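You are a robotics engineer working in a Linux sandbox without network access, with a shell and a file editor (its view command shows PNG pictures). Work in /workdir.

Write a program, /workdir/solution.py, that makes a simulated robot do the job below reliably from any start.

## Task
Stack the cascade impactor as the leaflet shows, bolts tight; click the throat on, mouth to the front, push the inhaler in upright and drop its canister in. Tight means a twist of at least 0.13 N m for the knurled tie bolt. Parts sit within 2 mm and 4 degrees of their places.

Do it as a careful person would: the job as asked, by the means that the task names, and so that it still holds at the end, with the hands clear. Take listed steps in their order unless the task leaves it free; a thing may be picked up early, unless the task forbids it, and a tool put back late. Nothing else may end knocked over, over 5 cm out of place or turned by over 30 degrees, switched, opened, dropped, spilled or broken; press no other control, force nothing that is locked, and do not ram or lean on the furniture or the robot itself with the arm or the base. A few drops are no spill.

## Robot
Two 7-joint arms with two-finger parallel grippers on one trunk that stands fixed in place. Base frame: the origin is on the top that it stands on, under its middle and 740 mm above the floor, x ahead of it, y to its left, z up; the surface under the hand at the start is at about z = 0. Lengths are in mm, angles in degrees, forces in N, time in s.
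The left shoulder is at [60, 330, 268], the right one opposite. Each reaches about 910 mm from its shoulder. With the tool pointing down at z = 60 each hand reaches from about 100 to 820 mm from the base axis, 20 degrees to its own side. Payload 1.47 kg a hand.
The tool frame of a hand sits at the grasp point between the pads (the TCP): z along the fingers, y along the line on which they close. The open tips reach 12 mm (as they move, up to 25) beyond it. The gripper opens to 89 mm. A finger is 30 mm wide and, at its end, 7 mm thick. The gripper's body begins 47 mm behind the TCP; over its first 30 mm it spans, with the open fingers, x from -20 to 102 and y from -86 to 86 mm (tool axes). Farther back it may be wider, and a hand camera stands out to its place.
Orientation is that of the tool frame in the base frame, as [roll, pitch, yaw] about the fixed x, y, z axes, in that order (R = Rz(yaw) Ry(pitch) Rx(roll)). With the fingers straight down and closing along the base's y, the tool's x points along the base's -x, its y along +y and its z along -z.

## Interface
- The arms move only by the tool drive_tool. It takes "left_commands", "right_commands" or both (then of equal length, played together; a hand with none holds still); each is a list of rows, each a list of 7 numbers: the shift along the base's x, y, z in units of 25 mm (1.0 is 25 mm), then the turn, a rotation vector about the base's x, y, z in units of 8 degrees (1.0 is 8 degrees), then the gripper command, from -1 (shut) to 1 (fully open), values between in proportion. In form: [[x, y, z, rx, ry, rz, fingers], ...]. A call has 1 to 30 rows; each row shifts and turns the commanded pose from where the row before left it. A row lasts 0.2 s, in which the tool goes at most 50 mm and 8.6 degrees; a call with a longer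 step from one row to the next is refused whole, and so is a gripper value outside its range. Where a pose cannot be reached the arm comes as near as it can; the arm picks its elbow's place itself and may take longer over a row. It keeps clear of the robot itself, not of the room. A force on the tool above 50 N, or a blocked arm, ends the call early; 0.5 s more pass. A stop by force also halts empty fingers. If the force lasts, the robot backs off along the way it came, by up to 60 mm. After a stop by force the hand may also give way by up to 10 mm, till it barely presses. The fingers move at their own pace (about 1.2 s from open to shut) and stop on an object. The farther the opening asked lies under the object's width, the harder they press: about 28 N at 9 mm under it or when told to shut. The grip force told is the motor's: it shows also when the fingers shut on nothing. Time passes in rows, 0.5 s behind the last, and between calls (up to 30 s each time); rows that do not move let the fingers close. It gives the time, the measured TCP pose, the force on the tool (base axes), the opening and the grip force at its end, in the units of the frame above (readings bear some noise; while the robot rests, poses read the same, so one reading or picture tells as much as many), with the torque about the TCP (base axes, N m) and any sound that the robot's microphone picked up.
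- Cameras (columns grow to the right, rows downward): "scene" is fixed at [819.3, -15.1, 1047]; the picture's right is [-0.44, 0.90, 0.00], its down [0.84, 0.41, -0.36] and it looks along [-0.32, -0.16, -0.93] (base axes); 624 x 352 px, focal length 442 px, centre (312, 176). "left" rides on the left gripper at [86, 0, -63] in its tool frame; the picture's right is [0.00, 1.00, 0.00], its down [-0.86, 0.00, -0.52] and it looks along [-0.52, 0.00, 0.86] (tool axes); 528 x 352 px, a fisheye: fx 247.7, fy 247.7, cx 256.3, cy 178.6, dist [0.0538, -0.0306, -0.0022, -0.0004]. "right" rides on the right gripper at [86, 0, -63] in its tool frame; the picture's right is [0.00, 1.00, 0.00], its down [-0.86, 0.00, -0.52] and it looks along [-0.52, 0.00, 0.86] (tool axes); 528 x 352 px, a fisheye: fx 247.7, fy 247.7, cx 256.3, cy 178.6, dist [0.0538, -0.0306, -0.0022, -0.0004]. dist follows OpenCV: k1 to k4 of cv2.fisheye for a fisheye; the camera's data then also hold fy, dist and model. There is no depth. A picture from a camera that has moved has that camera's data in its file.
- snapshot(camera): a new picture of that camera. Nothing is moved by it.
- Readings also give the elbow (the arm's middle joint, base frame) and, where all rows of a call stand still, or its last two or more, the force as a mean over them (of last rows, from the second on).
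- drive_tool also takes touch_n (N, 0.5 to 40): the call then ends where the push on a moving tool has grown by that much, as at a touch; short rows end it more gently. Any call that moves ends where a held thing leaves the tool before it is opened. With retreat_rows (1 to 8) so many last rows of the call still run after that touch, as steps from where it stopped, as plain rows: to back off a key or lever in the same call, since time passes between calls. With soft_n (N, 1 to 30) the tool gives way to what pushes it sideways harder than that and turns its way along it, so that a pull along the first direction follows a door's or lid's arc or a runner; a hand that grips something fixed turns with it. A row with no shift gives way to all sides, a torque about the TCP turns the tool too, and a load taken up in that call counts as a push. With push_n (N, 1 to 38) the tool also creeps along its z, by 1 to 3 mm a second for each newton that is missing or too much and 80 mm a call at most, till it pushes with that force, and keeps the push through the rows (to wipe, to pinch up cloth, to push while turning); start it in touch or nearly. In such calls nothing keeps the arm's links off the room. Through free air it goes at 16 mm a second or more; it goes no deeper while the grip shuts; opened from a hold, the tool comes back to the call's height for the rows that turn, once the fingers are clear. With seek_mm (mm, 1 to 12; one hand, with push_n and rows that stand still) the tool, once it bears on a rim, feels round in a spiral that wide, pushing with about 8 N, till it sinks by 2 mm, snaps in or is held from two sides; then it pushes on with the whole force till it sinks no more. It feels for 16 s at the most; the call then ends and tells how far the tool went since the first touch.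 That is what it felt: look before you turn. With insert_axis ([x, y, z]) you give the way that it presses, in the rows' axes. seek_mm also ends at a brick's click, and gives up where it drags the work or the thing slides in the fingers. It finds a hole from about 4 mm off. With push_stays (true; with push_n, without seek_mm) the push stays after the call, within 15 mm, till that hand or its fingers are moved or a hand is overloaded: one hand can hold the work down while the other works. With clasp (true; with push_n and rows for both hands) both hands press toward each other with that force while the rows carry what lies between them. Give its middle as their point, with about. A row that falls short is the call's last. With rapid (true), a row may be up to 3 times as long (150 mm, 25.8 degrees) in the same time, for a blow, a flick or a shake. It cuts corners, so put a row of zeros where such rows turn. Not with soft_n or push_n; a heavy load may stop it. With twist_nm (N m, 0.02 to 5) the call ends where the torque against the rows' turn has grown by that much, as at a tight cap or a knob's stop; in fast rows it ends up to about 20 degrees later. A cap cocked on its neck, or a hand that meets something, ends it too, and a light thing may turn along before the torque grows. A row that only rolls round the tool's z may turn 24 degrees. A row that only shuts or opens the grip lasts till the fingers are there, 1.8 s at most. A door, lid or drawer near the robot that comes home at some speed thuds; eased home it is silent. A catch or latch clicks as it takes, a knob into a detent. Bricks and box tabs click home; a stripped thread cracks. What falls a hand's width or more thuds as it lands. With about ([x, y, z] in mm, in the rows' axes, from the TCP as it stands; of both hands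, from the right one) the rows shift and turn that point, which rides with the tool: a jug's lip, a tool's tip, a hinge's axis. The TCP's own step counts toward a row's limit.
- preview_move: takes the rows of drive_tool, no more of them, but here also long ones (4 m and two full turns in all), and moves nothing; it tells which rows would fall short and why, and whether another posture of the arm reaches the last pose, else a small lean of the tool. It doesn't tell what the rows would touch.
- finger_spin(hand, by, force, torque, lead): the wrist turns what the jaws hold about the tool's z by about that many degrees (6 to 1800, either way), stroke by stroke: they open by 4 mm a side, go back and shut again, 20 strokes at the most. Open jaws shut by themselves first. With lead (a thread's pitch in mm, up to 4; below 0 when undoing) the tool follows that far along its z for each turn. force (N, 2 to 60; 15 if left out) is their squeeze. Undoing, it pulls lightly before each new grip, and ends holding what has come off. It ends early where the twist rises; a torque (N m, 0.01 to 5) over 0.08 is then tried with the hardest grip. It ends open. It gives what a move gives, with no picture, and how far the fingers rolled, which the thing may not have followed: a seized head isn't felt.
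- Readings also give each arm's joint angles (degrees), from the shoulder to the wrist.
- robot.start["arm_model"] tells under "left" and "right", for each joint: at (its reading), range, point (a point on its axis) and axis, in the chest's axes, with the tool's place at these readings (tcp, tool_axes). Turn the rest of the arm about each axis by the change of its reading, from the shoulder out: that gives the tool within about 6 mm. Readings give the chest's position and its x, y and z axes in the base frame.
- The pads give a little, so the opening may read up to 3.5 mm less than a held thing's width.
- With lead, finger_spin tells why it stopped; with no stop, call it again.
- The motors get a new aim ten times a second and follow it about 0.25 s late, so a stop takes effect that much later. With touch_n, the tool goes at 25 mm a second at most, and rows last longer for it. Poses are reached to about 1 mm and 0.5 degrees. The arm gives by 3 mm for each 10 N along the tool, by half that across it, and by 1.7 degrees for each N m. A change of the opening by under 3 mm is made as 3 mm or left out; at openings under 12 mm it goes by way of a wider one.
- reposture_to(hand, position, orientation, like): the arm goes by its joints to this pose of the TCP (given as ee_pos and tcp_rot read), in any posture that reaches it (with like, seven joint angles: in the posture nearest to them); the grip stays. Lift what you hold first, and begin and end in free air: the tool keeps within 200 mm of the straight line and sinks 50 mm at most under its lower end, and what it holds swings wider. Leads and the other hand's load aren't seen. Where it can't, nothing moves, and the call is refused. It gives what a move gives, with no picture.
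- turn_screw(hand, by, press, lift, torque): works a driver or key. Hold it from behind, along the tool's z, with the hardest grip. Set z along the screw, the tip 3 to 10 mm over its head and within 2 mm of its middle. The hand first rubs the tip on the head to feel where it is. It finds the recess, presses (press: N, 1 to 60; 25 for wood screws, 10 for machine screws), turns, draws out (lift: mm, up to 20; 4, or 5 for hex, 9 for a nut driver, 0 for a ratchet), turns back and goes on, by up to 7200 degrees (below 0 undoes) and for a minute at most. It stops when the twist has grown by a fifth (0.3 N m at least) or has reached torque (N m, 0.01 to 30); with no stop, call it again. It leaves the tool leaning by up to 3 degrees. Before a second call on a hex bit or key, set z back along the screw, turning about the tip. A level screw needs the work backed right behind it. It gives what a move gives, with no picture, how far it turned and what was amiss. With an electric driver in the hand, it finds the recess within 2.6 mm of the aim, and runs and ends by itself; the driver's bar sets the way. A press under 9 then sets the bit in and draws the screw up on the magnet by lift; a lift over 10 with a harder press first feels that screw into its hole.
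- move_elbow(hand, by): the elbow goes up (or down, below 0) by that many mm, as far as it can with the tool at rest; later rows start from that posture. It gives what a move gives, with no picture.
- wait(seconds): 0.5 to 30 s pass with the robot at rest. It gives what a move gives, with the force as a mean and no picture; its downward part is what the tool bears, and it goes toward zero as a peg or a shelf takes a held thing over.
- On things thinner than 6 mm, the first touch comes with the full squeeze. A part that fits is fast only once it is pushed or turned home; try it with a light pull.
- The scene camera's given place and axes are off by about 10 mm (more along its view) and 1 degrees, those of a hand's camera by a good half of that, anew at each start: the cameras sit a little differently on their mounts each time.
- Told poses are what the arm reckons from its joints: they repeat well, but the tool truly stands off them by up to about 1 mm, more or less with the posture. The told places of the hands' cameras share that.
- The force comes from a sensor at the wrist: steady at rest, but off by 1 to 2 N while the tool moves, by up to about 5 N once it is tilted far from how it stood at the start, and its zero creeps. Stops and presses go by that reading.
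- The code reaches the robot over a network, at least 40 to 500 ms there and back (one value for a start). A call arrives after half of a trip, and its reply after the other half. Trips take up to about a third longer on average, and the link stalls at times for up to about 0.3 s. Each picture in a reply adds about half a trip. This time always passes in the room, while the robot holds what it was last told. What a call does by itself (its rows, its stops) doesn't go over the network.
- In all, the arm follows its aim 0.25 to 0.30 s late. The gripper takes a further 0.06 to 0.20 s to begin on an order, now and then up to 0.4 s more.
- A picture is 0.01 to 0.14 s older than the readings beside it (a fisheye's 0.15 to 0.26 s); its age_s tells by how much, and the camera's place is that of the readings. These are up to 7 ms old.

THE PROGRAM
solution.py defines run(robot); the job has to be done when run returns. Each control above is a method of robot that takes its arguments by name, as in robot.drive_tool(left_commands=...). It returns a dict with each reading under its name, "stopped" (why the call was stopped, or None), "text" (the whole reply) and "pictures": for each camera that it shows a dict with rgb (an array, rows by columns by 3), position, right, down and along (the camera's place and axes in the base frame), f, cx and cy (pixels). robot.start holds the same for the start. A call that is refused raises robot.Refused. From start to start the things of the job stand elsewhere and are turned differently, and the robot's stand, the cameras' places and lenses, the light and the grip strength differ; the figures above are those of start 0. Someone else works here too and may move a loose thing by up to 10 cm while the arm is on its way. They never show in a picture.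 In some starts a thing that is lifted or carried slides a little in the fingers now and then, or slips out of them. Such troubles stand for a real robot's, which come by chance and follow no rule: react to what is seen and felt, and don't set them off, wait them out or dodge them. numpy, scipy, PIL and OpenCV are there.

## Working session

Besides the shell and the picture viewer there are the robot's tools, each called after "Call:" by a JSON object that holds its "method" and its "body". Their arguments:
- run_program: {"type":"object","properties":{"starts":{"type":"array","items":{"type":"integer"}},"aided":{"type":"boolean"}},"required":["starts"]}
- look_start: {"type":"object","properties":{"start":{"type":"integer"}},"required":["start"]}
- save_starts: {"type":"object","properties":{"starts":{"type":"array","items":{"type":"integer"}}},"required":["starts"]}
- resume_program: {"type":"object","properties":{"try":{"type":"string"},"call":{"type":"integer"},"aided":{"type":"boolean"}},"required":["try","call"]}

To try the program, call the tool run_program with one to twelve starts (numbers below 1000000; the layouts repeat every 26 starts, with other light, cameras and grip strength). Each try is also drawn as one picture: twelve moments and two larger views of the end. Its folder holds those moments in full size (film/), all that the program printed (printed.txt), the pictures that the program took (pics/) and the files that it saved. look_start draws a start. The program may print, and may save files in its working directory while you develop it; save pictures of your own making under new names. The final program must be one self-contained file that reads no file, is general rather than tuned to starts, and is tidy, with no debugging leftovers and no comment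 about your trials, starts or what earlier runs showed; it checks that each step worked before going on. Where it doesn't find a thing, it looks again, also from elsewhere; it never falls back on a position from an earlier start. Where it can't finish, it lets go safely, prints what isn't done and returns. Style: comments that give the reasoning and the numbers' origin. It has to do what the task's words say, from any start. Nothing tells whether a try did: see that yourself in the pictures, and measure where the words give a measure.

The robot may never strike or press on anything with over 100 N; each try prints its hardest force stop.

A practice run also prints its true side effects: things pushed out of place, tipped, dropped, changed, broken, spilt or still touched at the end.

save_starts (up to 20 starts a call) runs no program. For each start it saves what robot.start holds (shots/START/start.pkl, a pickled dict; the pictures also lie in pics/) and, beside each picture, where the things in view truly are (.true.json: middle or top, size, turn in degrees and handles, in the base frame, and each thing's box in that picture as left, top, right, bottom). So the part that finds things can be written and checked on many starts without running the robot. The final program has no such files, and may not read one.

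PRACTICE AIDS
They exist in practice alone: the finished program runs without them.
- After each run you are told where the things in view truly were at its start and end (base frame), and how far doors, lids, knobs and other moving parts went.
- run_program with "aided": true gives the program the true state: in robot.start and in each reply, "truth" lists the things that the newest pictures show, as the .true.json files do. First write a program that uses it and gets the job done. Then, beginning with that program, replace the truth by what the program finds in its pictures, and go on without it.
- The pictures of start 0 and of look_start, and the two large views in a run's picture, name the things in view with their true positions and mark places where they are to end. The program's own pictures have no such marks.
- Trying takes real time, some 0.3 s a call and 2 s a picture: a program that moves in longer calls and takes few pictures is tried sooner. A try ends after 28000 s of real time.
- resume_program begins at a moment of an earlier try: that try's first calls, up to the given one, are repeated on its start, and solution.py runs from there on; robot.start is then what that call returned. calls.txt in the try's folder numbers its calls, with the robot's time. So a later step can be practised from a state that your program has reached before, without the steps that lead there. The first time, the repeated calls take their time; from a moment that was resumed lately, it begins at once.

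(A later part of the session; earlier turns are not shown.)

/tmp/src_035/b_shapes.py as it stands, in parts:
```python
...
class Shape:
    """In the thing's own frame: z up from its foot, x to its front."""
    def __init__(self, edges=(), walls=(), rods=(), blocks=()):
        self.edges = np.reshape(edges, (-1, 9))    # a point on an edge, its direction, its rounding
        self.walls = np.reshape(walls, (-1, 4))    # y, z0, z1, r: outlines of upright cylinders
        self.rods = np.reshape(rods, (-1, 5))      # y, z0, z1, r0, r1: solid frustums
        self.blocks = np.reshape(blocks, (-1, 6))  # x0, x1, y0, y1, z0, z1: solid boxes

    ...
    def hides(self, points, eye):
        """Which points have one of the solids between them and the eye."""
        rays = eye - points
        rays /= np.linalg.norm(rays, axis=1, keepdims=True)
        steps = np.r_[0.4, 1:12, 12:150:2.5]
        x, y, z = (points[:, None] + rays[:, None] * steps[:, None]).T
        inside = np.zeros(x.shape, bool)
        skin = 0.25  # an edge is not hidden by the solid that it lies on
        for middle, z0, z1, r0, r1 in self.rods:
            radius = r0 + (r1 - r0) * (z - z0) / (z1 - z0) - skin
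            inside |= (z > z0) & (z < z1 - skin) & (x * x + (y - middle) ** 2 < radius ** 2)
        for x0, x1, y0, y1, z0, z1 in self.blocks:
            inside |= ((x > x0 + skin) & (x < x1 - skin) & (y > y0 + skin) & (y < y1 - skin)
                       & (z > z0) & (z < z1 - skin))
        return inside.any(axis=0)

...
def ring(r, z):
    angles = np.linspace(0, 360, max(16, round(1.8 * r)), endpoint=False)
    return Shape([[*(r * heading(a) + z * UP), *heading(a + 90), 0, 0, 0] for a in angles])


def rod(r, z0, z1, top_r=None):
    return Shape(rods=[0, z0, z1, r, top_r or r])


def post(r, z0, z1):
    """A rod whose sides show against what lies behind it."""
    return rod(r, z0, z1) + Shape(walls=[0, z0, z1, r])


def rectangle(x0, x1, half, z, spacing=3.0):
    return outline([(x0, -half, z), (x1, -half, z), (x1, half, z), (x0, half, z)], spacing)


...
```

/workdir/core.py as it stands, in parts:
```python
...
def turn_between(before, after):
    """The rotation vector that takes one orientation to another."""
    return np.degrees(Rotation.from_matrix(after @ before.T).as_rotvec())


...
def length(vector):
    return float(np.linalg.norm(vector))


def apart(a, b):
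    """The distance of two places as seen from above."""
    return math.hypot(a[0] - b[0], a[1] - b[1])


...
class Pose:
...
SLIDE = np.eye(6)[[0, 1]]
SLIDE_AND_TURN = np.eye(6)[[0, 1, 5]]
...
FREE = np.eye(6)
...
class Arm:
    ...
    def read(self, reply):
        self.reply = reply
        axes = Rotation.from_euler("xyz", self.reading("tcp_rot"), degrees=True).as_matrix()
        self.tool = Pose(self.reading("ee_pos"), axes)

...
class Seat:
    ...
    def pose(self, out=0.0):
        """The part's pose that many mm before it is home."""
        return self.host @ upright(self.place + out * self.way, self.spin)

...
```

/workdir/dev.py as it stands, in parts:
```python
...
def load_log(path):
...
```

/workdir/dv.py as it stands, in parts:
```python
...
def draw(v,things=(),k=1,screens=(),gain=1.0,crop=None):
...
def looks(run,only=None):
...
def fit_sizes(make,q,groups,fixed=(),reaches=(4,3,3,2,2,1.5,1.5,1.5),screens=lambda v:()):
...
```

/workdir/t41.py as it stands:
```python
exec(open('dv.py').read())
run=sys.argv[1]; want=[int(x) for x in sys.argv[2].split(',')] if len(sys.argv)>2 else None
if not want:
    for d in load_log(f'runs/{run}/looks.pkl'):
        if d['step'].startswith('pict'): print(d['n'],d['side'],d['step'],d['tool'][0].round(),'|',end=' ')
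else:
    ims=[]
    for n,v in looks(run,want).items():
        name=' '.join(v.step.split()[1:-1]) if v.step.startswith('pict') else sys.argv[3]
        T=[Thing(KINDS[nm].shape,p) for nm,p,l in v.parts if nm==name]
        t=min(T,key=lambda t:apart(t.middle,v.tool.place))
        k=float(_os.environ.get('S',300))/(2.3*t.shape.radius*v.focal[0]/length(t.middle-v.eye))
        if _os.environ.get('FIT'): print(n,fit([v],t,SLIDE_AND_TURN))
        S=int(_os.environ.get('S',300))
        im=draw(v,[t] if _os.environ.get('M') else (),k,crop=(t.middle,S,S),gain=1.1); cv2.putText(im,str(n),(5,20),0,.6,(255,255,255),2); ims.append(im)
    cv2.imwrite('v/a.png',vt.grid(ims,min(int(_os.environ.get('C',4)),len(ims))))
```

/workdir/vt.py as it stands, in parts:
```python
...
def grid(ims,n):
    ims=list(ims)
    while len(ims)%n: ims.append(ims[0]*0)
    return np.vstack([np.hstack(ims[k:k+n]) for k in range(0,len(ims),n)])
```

View /workdir/v/a.png

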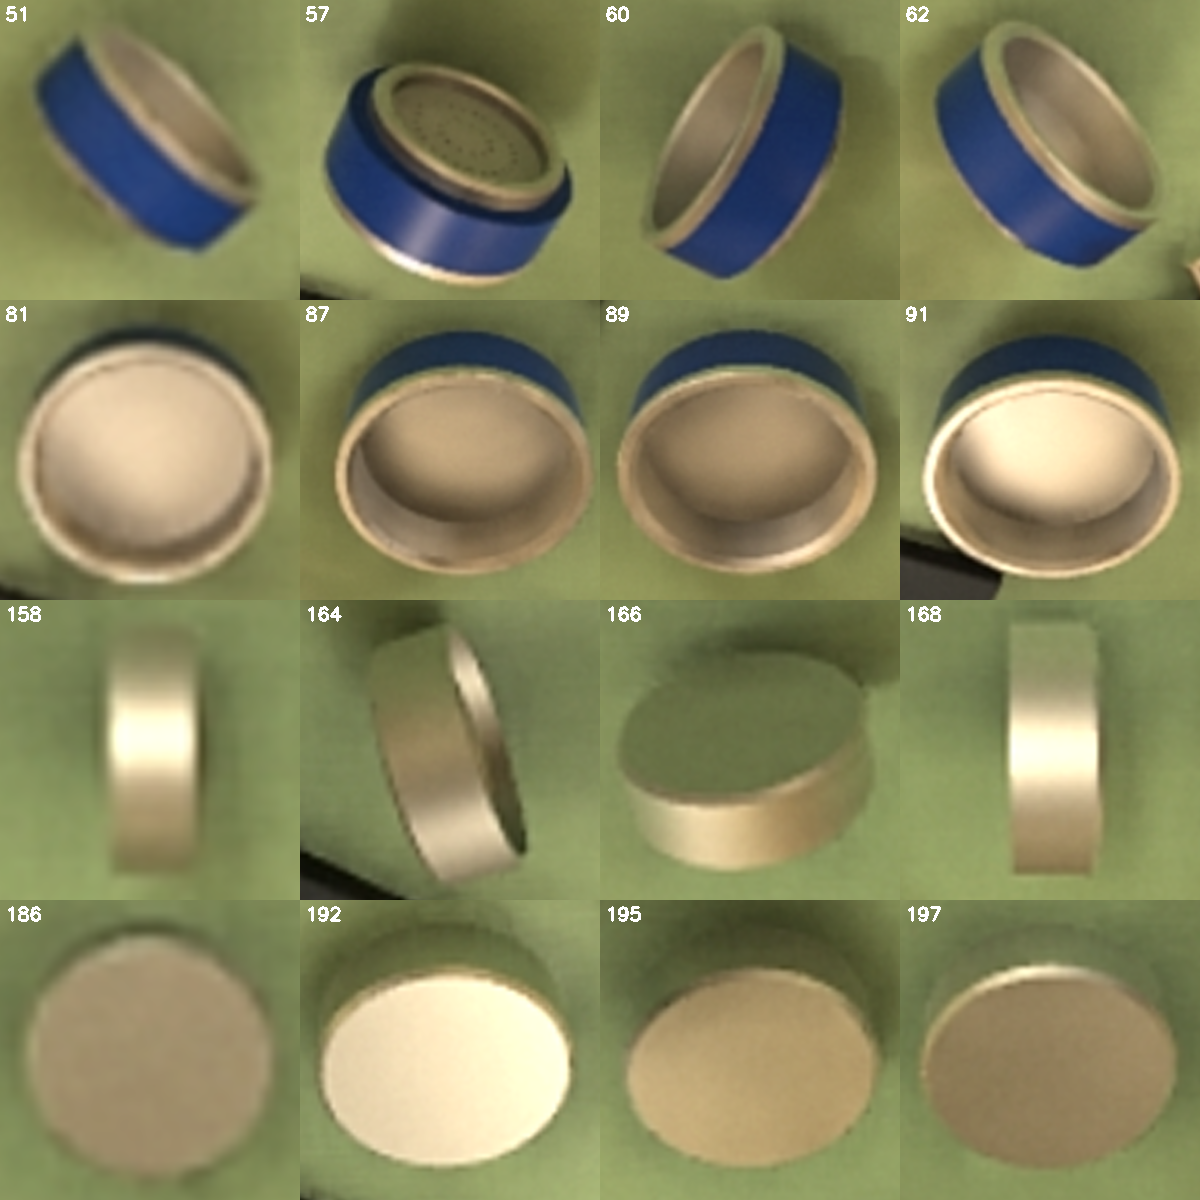

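```bash
cd /workdir; python3 - <<'EOF'
exec(open('dv.py').read())
for run in ('035_start109','035_start107','031_start102'):
  print([ (d['n'],d['step'][:12],int(d['tool'][0][2])) for d in load_log(f'runs/{run}/looks.pkl') if ('cup' in d['step'] or 'filter' in d['step'] or d['step']=='tumble') and d['held'] is None][:22])
EOF
```

```text
[(38, 'put the filt', 99), (40, 'put the filt', 55), (57, 'put the filt', 79), (83, 'put a cup un', 98), (85, 'put a cup un', 56), (101, 'put a cup un', 99), (124, 'put a cup un', 99), (126, 'put a cup un', 56), (140, 'put a cup un', 117), (164, 'put a cup un', 99), (166, 'put a cup un', 56), (182, 'put a cup un', 134), (206, 'put a cup un', 99), (208, 'put a cup un', 56), (224, 'put a cup un', 153), (248, 'put a cup un', 100), (250, 'put a cup un', 55), (265, 'put a cup un', 168)]
[(37, 'tumble', 101), (39, 'tumble', 67), (65, 'tumble', 104), (67, 'tumble', 92), (93, 'tumble', 102), (95, 'tumble', 59), (120, 'tumble', 104), (122, 'tumble', 91), (141, 'tumble', 102), (143, 'tumble', 60), (155, 'pictures cup', 68), (158, 'pictures cup', 248), (160, 'pictures cup', 250), (162, 'pictures cup', 250), (164, 'pictures cup', 86), (166, 'pictures cup', 86), (168, 'pictures cup', 85), (170, 'tumble', 104), (172, 'tumble', 76), (184, 'pictures cup', 49), (186, 'pictures cup', 249), (188, 'pictures cup', 249)]
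[(30, 'put the filt', 97), (32, 'put the filt', 55), (50, 'put the filt', 79), (75, 'put a cup un', 99), (77, 'put a cup un', 55), (95, 'put a cup un', 97), (117, 'put a cup un', 99), (119, 'put a cup un', 57), (135, 'put a cup un', 114), (160, 'put a cup un', 98), (162, 'put a cup un', 56), (170, 'put a cup un', 249), (172, 'put a cup un', 249), (174, 'put a cup un', 250), (176, 'put a cup un', 100), (178, 'put a cup un', 56), (181, 'put a cup un', 99), (184, 'put a cup un', 250), (186, 'put a cup un', 250), (188, 'put a cup un', 250), (190, 'put a cup un', 98), (192, 'put a cup un', 56)]
```

```bash
cd /workdir; python3 t41.py 035_start109 83,85,124,126,164,166,206,208 cup; cp v/a.png v/b.png;  python3 t41.py 035_start109 38,40 filter; cp v/a.png v/c.png; python3 t41.py 031_start102 75,77 cup; python3 -c "
import cv2,numpy as np
a,b,c=[cv2.imread(f'v/{x}.png') for x in 'abc']
cv2.imwrite('v/a.png',np.vstack([b,np.hstack([c,a])]))"
```

```text
(no output)
```

View /workdir/v/a.png

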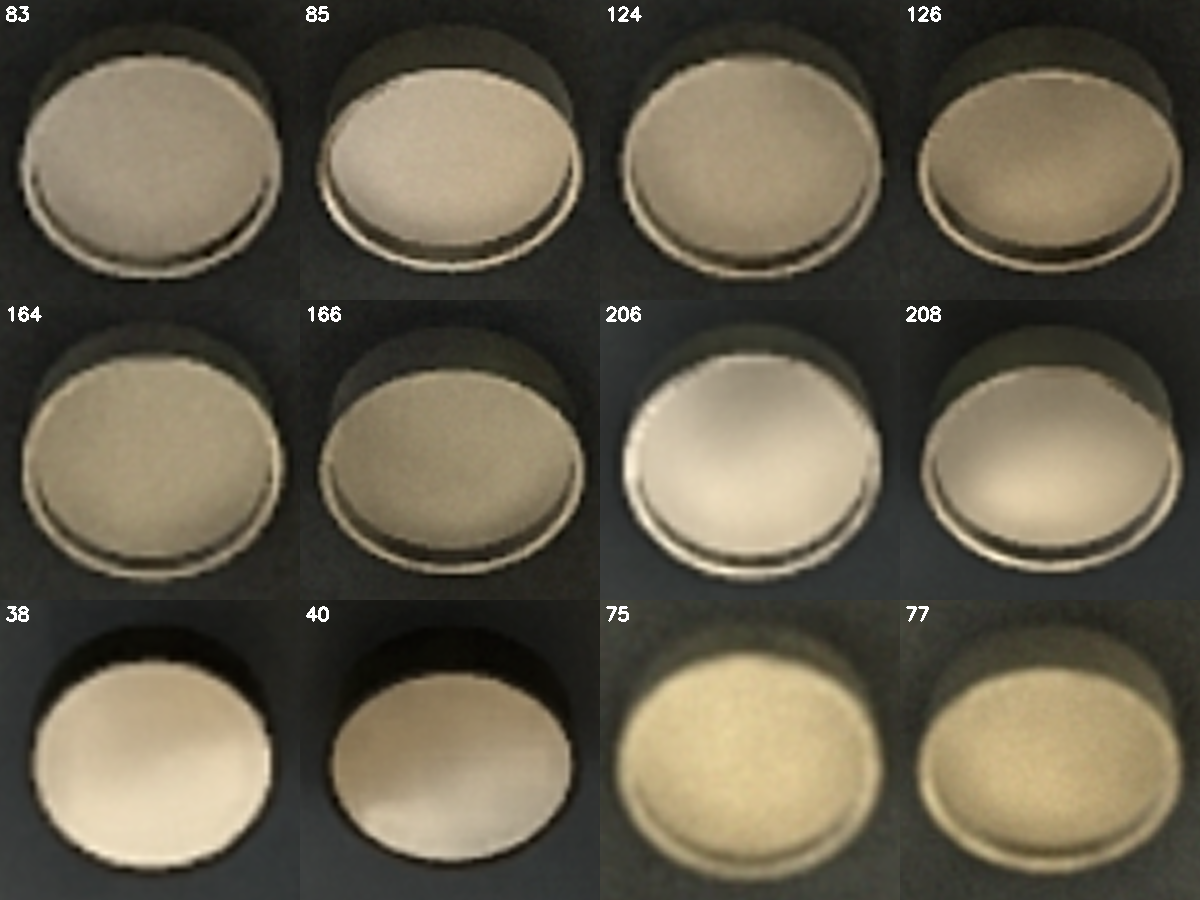

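```bash
cd /workdir; python3 - <<'EOF'
def sub(path, old, new):
    s=open(path).read(); assert s.count(old)==1,(path,old,s.count(old)); open(path,'w').write(s.replace(old,new))
sub('src/b_shapes.py','''            inside |= (z > z0) & (z < z1 - skin) & (x * x + (y - middle) ** 2 < radius ** 2)
''','''            within = (z > z0) & (z < z1 - skin) & (x * x + (y - middle) ** 2 < radius ** 2)
            inside = inside | within if r0 > 0 else inside & ~within
''')
sub('src/b_shapes.py','# y, z0, z1, r0, r1: solid frustums','# y, z0, z1, r0, r1: frustums, hollow if r < 0')
sub('src/b_shapes.py','''def rectangle(x0''','''def hollow(r, z0, z1):
    return rod(-r, z0, z1)


def rectangle(x0''')
EOF
./build.sh; cat > t42.py <<'EOF'
exec(open('dv.py').read())
def mk(q):
    return (ring(27.1,q[3])+ring(27.1,17.8)+rod(27,0,18)+Shape(walls=[0,3.3,18,q[4]])+ring(22.8,18)+ring(22.8,21.3)+rod(22.8,0,21.3)
      +ring(q[0],0)+ring(q[1],0)+hollow(q[1],0,q[2]+.3)+ring(q[1],q[2]))
L=looks('035_start107',[57,60,62,87,89,91,113,115,117])
G=[([L[n] for n in ns],L[ns[0]].pose['blue stage'],FREE[:5] if i==0 else FREE) for i,ns in enumerate(((87,89,91),(57,60,62),(113,115,117)))]
for z in (13,15,17): q,T=fit_sizes(mk,[27.5,23.5,z,3.3,27],G)
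cv2.imwrite('v/a.png',vt.grid([draw(v,[t],4,crop=(t.middle,400,400)) for (vs,_,_),t in zip(G,T) for v in vs],3))
def mc(q): return ring(q[0],12)+ring(q[3],0)+post(18,0,12)+hollow(q[1],q[2],12)+ring(q[1],q[2])
G=[]
for run,ns in (('035_start109',(83,124,164,206)),('031_start102',(75,117))):
    for n in ns:
        L=looks(run,[n,n+2]); v=L[n+2]
        p=min([p for nm,p,l in v.parts if nm=='cup'],key=lambda p:apart(p.place,v.tool.place))
        G.append((list(L.values()),p,SLIDE))
for z in (8.5,9.5): fit_sizes(mc,[18.2,16.8,z,18],G,reaches=(2,2,1.5,1.5,1.5))
EOF
python3 t42.py
```

```text
[26.67 24.62 15.66  3.32 26.66] 0.44
[87, 89, 91] [ 0.82  0.12 -1.67] 0.0 [0.49 0.87 0.95]
[57, 60, 62] [ 1.45  0.86 -1.88] -0.2 [0.94 0.86 0.75]
[113, 115, 117] [-3.29 -0.05  0.02] -338.2 [0.75 0.84 0.87]
[26.68 24.64 15.66  3.35 26.66] 0.44
[87, 89, 91] [ 0.8   0.12 -1.68] 0.0 [0.5  0.87 0.96]
[57, 60, 62] [ 1.47  0.84 -1.89] -0.2 [0.94 0.85 0.74]
[113, 115, 117] [-3.27 -0.06  0.03] -336.5 [0.74 0.83 0.87]
[26.73 24.69 19.14  3.23 26.65] 0.5
[87, 89, 91] [ 0.83  0.07 -1.66] -0.0 [0.48 0.75 0.83]
[57, 60, 62] [ 0.83  1.41 -1.59] -0.8 [0.56 0.92 0.71]
[113, 115, 117] [-3.3   0.02  0.15] -331.8 [0.72 0.75 0.83]
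[18.53 16.63  8.71 18.04] 0.3
[83, 85] [0.23 0.08 0.  ] 0.0 [0.97 0.99]
[124, 126] [0.11 0.11 0.  ] 0.0 [0.97 0.93]
[164, 166] [-0.09 -0.31  0.  ] 0.0 [0.95 0.95]
[206, 208] [-0.05  0.06  0.  ] 0.0 [0.99 0.96]
[75, 77] [0.25 0.15 0.  ] 0.0 [0.91 0.91]
[117, 119] [-0.01  0.03  0.  ] 0.0 [0.91 0.95]
[18.53 16.89  8.38 18.03] 0.32
[83, 85] [0.24 0.07 0.  ] 0.0 [0.97 0.97]
[124, 126] [0.12 0.12 0.  ] 0.0 [0.99 0.95]
[164, 166] [-0.11 -0.27  0.  ] 0.0 [0.97 0.95]
[206, 208] [-0.01  0.04  0.  ] 0.0 [0.97 0.95]
[75, 77] [0.27 0.14 0.  ] 0.0 [0.91 0.92]
[117, 119] [-0.03  0.04  0.  ] 0.0 [0.92 0.95]
```

View /workdir/v/a.png

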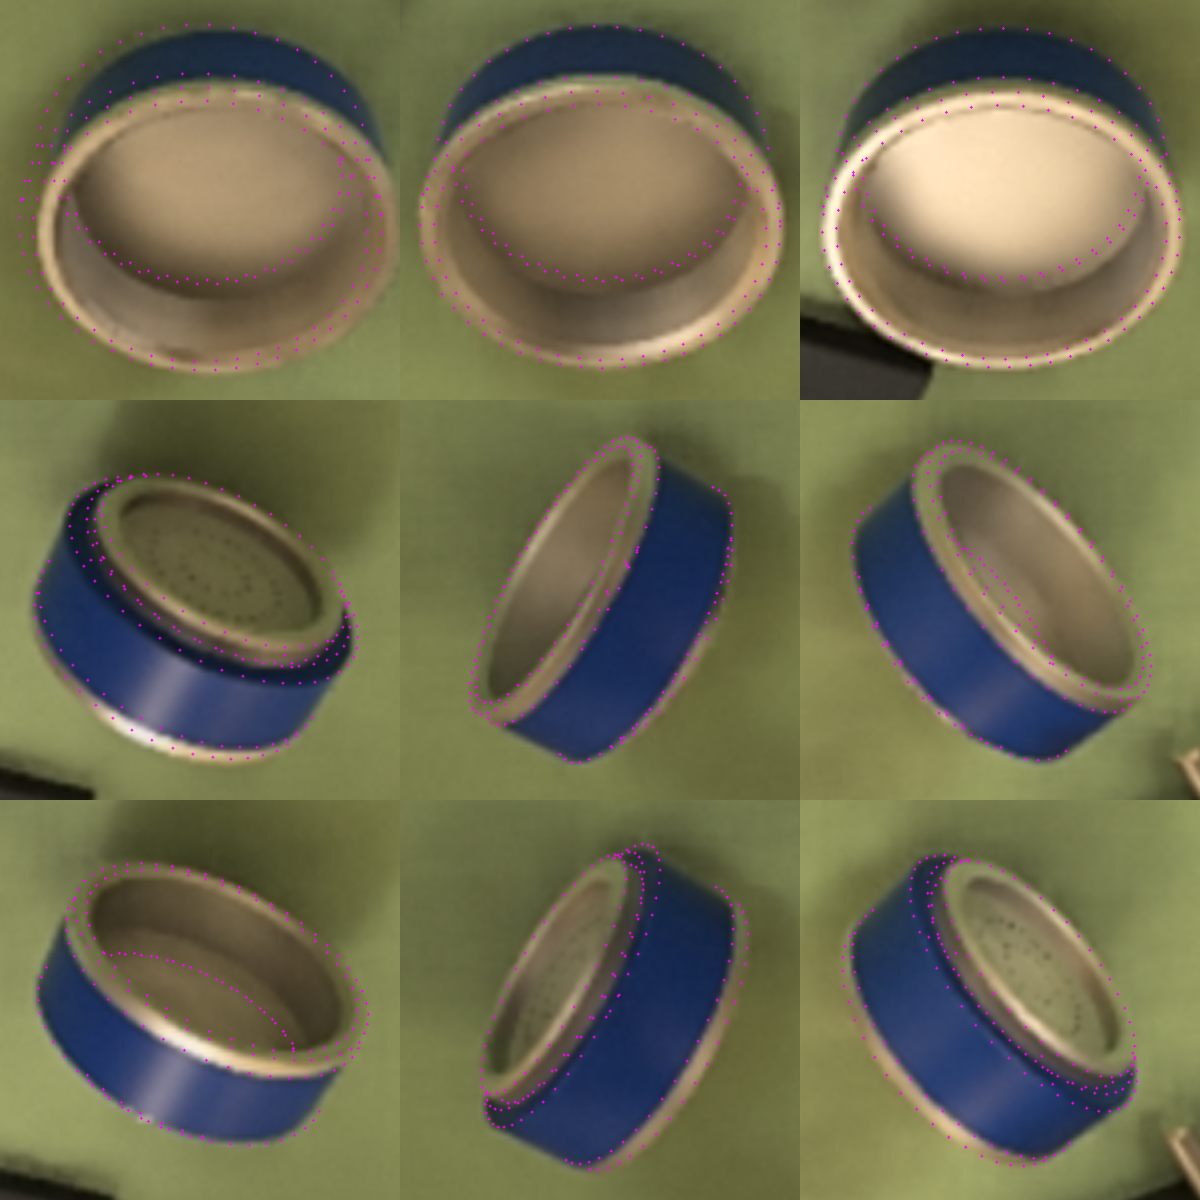

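```bash
cd /workdir; python3 - <<'EOF'
exec(open('dv.py').read())
L=load_log('runs/035_start107/log.pkl')
for n in list(range(84,92))+list(range(55,63)):
    name,args,r=L[n]
    if name=='snapshot':
        p=r['pictures']['right']; print(n,name,r.get('clock'),p['position'],p.get('age_s'),list(r.keys()))
    else:
        rows=np.array(args.get('right_commands',[[0]*7])); print(n,name,r['clock'],r['right_ee_pos'],r['right_tcp_rot'],len(rows),rows[-1]*[25,25,25,8,8,8,1],r['right_joint angles'])
# how far the camera moved between the end of a move and the picture, in all looks
for run in ('035_start107','035_start109','031_start102','035_start111'):
    L=load_log(f'runs/{run}/log.pkl'); out=[]
    for d in load_log(f'runs/{run}/looks.pkl'):
        n=d['n']; s=d['side']; r=L[n-1][2]
        if L[n-1][0]=='snapshot': continue
        t=Pose(r[s+'_ee_pos'],Rotation.from_euler('xyz',r[s+'_tcp_rot'],degrees=True).as_matrix()); u=Pose(*d['tool'])
        out.append((length(t.place-u.place),length(turn_between(t.axes,u.axes)),L[n][2]['pictures'][s].get('age_s',0),L[n][2].get('clock',0)-r['clock']))
    print(run,np.percentile(out,[50,90,100],axis=0).T)
EOF
```

```text
84 drive_tool 168.0 [405.1, -36.2, 250.2] [180.0, 0.1, 138.0] 15 [-2.31  0.08  0.07 -0.02  0.02  7.7   1.  ] [52.3, -3.9, -11.5, 117.6, -1.0, 66.3, -96.8]
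85 snapshot None [341.1  21.6 313.3] 0.246 ['stopped', 'text', 'taken', 'truth', 'pictures']
86 drive_tool 170.1 [416.4, -46.6, 71.4] [-179.9, 0.1, 138.0] 7 [  2.1   -2.05 -35.81   0.01   0.02  -0.03   1.  ] [49.0, 11.9, -10.4, 131.1, 3.3, 37.3, -101.8]
87 snapshot None [351.8  10.9 134.1] 0.239 ['stopped', 'text', 'taken', 'truth', 'pictures']
88 drive_tool 173.9 [424.3, -46.5, 71.1] [-179.8, 0.1, 37.6] 15 [ 0.67  0.03  0.01 -0.   -0.01 -7.7   1.  ] [61.0, 13.9, -23.2, 129.5, 9.2, 38.2, -6.5]
89 snapshot None [492.8   6.  134.3] 0.235 ['stopped', 'text', 'taken', 'truth', 'pictures']
90 drive_tool 177.6 [423.5, -55.4, 71.4] [179.7, 0.1, -61.9] 15 [-0.14 -0.67  0.01 -0.01  0.02 -7.67  1.  ] [74.8, 15.0, -37.8, 130.5, 15.0, 38.8, 88.0]
91 snapshot None [ 464.2 -131.5  134.4] 0.229 ['stopped', 'text', 'taken', 'truth', 'pictures']
55 snapshot None [ 463.7 -177.   312.2] 0.245 ['stopped', 'text', 'taken', 'truth', 'pictures']
56 drive_tool 122.3 [423.6, -86.8, 104.1] [179.7, 0.0, -65.1] 6 [ -1.05   2.74 -36.36  -0.07   0.01   0.02   1.  ] [6.1, 5.5, 27.8, 133.4, -3.8, 42.1, 101.7]
57 snapshot None [ 459.8 -165.3  166.5] 0.247 ['stopped', 'text', 'taken', 'truth', 'pictures']
58 drive_tool 126.0 [428.2, -75.7, 105.5] [-180.0, 0.1, 34.7] 15 [0.28 0.93 0.05 0.01 0.01 7.68 1.  ] [1.1, 7.5, 33.7, 131.4, -6.1, 42.6, 4.4]
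59 drive_tool 126.8 [426.5, -75.4, 104.3] [-180.0, 0.1, 34.6] 1 [-1.37  0.45 -1.5   0.06 -0.08  0.07  1.  ] [1.3, 7.4, 33.7, 131.7, -6.1, 42.4, 4.7]
60 snapshot None [497.3 -26.5 167.2] 0.256 ['stopped', 'text', 'taken', 'truth', 'pictures']
61 drive_tool 130.6 [414.7, -74.0, 103.7] [179.8, 0.1, 135.2] 15 [-0.95  0.1  -0.01  0.   -0.01  7.71  1.  ] [-10.8, 6.8, 46.8, 133.9, -7.5, 41.5, -93.8]
62 snapshot None [353.3 -13.4 166.6] 0.239 ['stopped', 'text', 'taken', 'truth', 'pictures']
035_start107 [[   0.47    0.88    1.29]
 [   0.15    0.2     0.26]
 [   0.23    0.26    0.26]
 [-199.9   -48.46   -7.  ]]
035_start109 [[   0.68    1.11    1.71]
 [   0.22    0.29    0.49]
 [   0.21    0.22    0.23]
 [-404.75  -79.09   -9.4 ]]
031_start102 [[   0.67    1.49    1.7 ]
 [   0.1     0.15    0.2 ]
 [   0.19    0.22    0.25]
 [-238.25  -52.11   -4.8 ]]
035_start111 [[  0.87   1.73   1.83]
 [  0.2    0.26   0.27]
 [  0.21   0.23   0.23]
 [-96.45 -19.83  -7.8 ]]
```

```bash
cd /workdir; cat > t42.py <<'EOF'
exec(open('dv.py').read())
def mk(q):
    return (ring(27.1,q[3])+ring(27.1,17.8)+rod(27,0,18)+Shape(walls=[0,3.3,18,q[4]])+ring(22.8,18)+ring(22.8,21.3)+rod(22.8,0,21.3)
      +ring(q[0],0)+ring(q[1],0)+hollow(q[1],0,q[2]+.3)+ring(q[1],q[2]))
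L=looks('035_start107',[57,60,62,87,89,91,113,115,117])
G=[([L[n]],L[n].pose['blue stage'],SLIDE) for n in (87,89,91)]+[([L[n]],L[n].pose['blue stage'],SLIDE_AND_TURN) for n in (60,62,113)]
for z in (11,13,15): q,T=fit_sizes(mk,[27.5,23.5,z,3.3,27],G,reaches=(6,4,3,2,2,1.5,1.5))
q,T=fit_sizes(mk,[27.5,23.5,13,3.3,27],G,reaches=(6,4,3,2,2,1.5,1.5))
cv2.imwrite('v/a.png',vt.grid([draw(v,[t],4,crop=(t.middle,400,400)) for (vs,_,_),t in zip(G,T) for v in vs],3))
EOF
python3 t42.py
```

```text
[27.25 25.   15.4   3.5  26.52] 0.29
[87] [-0.96  3.02 -0.  ] 0.0 [0.87]
[89] [ 0.75 -0.65  0.  ] 0.0 [0.86]
[91] [2.16 0.38 0.  ] 0.0 [0.95]
[60] [ 0.53  1.97 -1.34] -0.4 [0.87]
[62] [ 0.27  0.99 -1.37] -0.3 [0.75]
[113] [-3.89 -0.11 -0.21] -0.4 [0.78]
[27.25 25.01 15.41  3.5  26.52] 0.29
[87] [-0.97  3.02 -0.  ] 0.0 [0.86]
[89] [ 0.75 -0.65  0.  ] 0.0 [0.86]
[91] [2.16 0.37 0.  ] 0.0 [0.95]
[60] [ 0.53  1.97 -1.35] -0.4 [0.87]
[62] [ 0.27  1.   -1.37] -0.3 [0.75]
[113] [-3.9  -0.11 -0.21] -0.4 [0.78]
[27.25 25.   15.4   3.5  26.52] 0.28
[87] [-0.97  3.01 -0.  ] 0.0 [0.86]
[89] [ 0.75 -0.65  0.  ] 0.0 [0.86]
[91] [2.16 0.37 0.  ] 0.0 [0.95]
[60] [ 0.53  1.97 -1.34] -0.4 [0.86]
[62] [ 0.27  1.   -1.37] -0.3 [0.75]
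[113] [-3.87 -0.11 -0.21] -0.4 [0.78]
[27.25 25.01 15.41  3.5  26.52] 0.29
[87] [-0.97  3.02 -0.  ] 0.0 [0.86]
[89] [ 0.75 -0.65  0.  ] 0.0 [0.86]
[91] [2.16 0.37 0.  ] 0.0 [0.95]
[60] [ 0.53  1.97 -1.35] -0.4 [0.87]
[62] [ 0.27  1.   -1.37] -0.3 [0.75]
[113] [-3.9  -0.11 -0.21] -0.4 [0.78]
```

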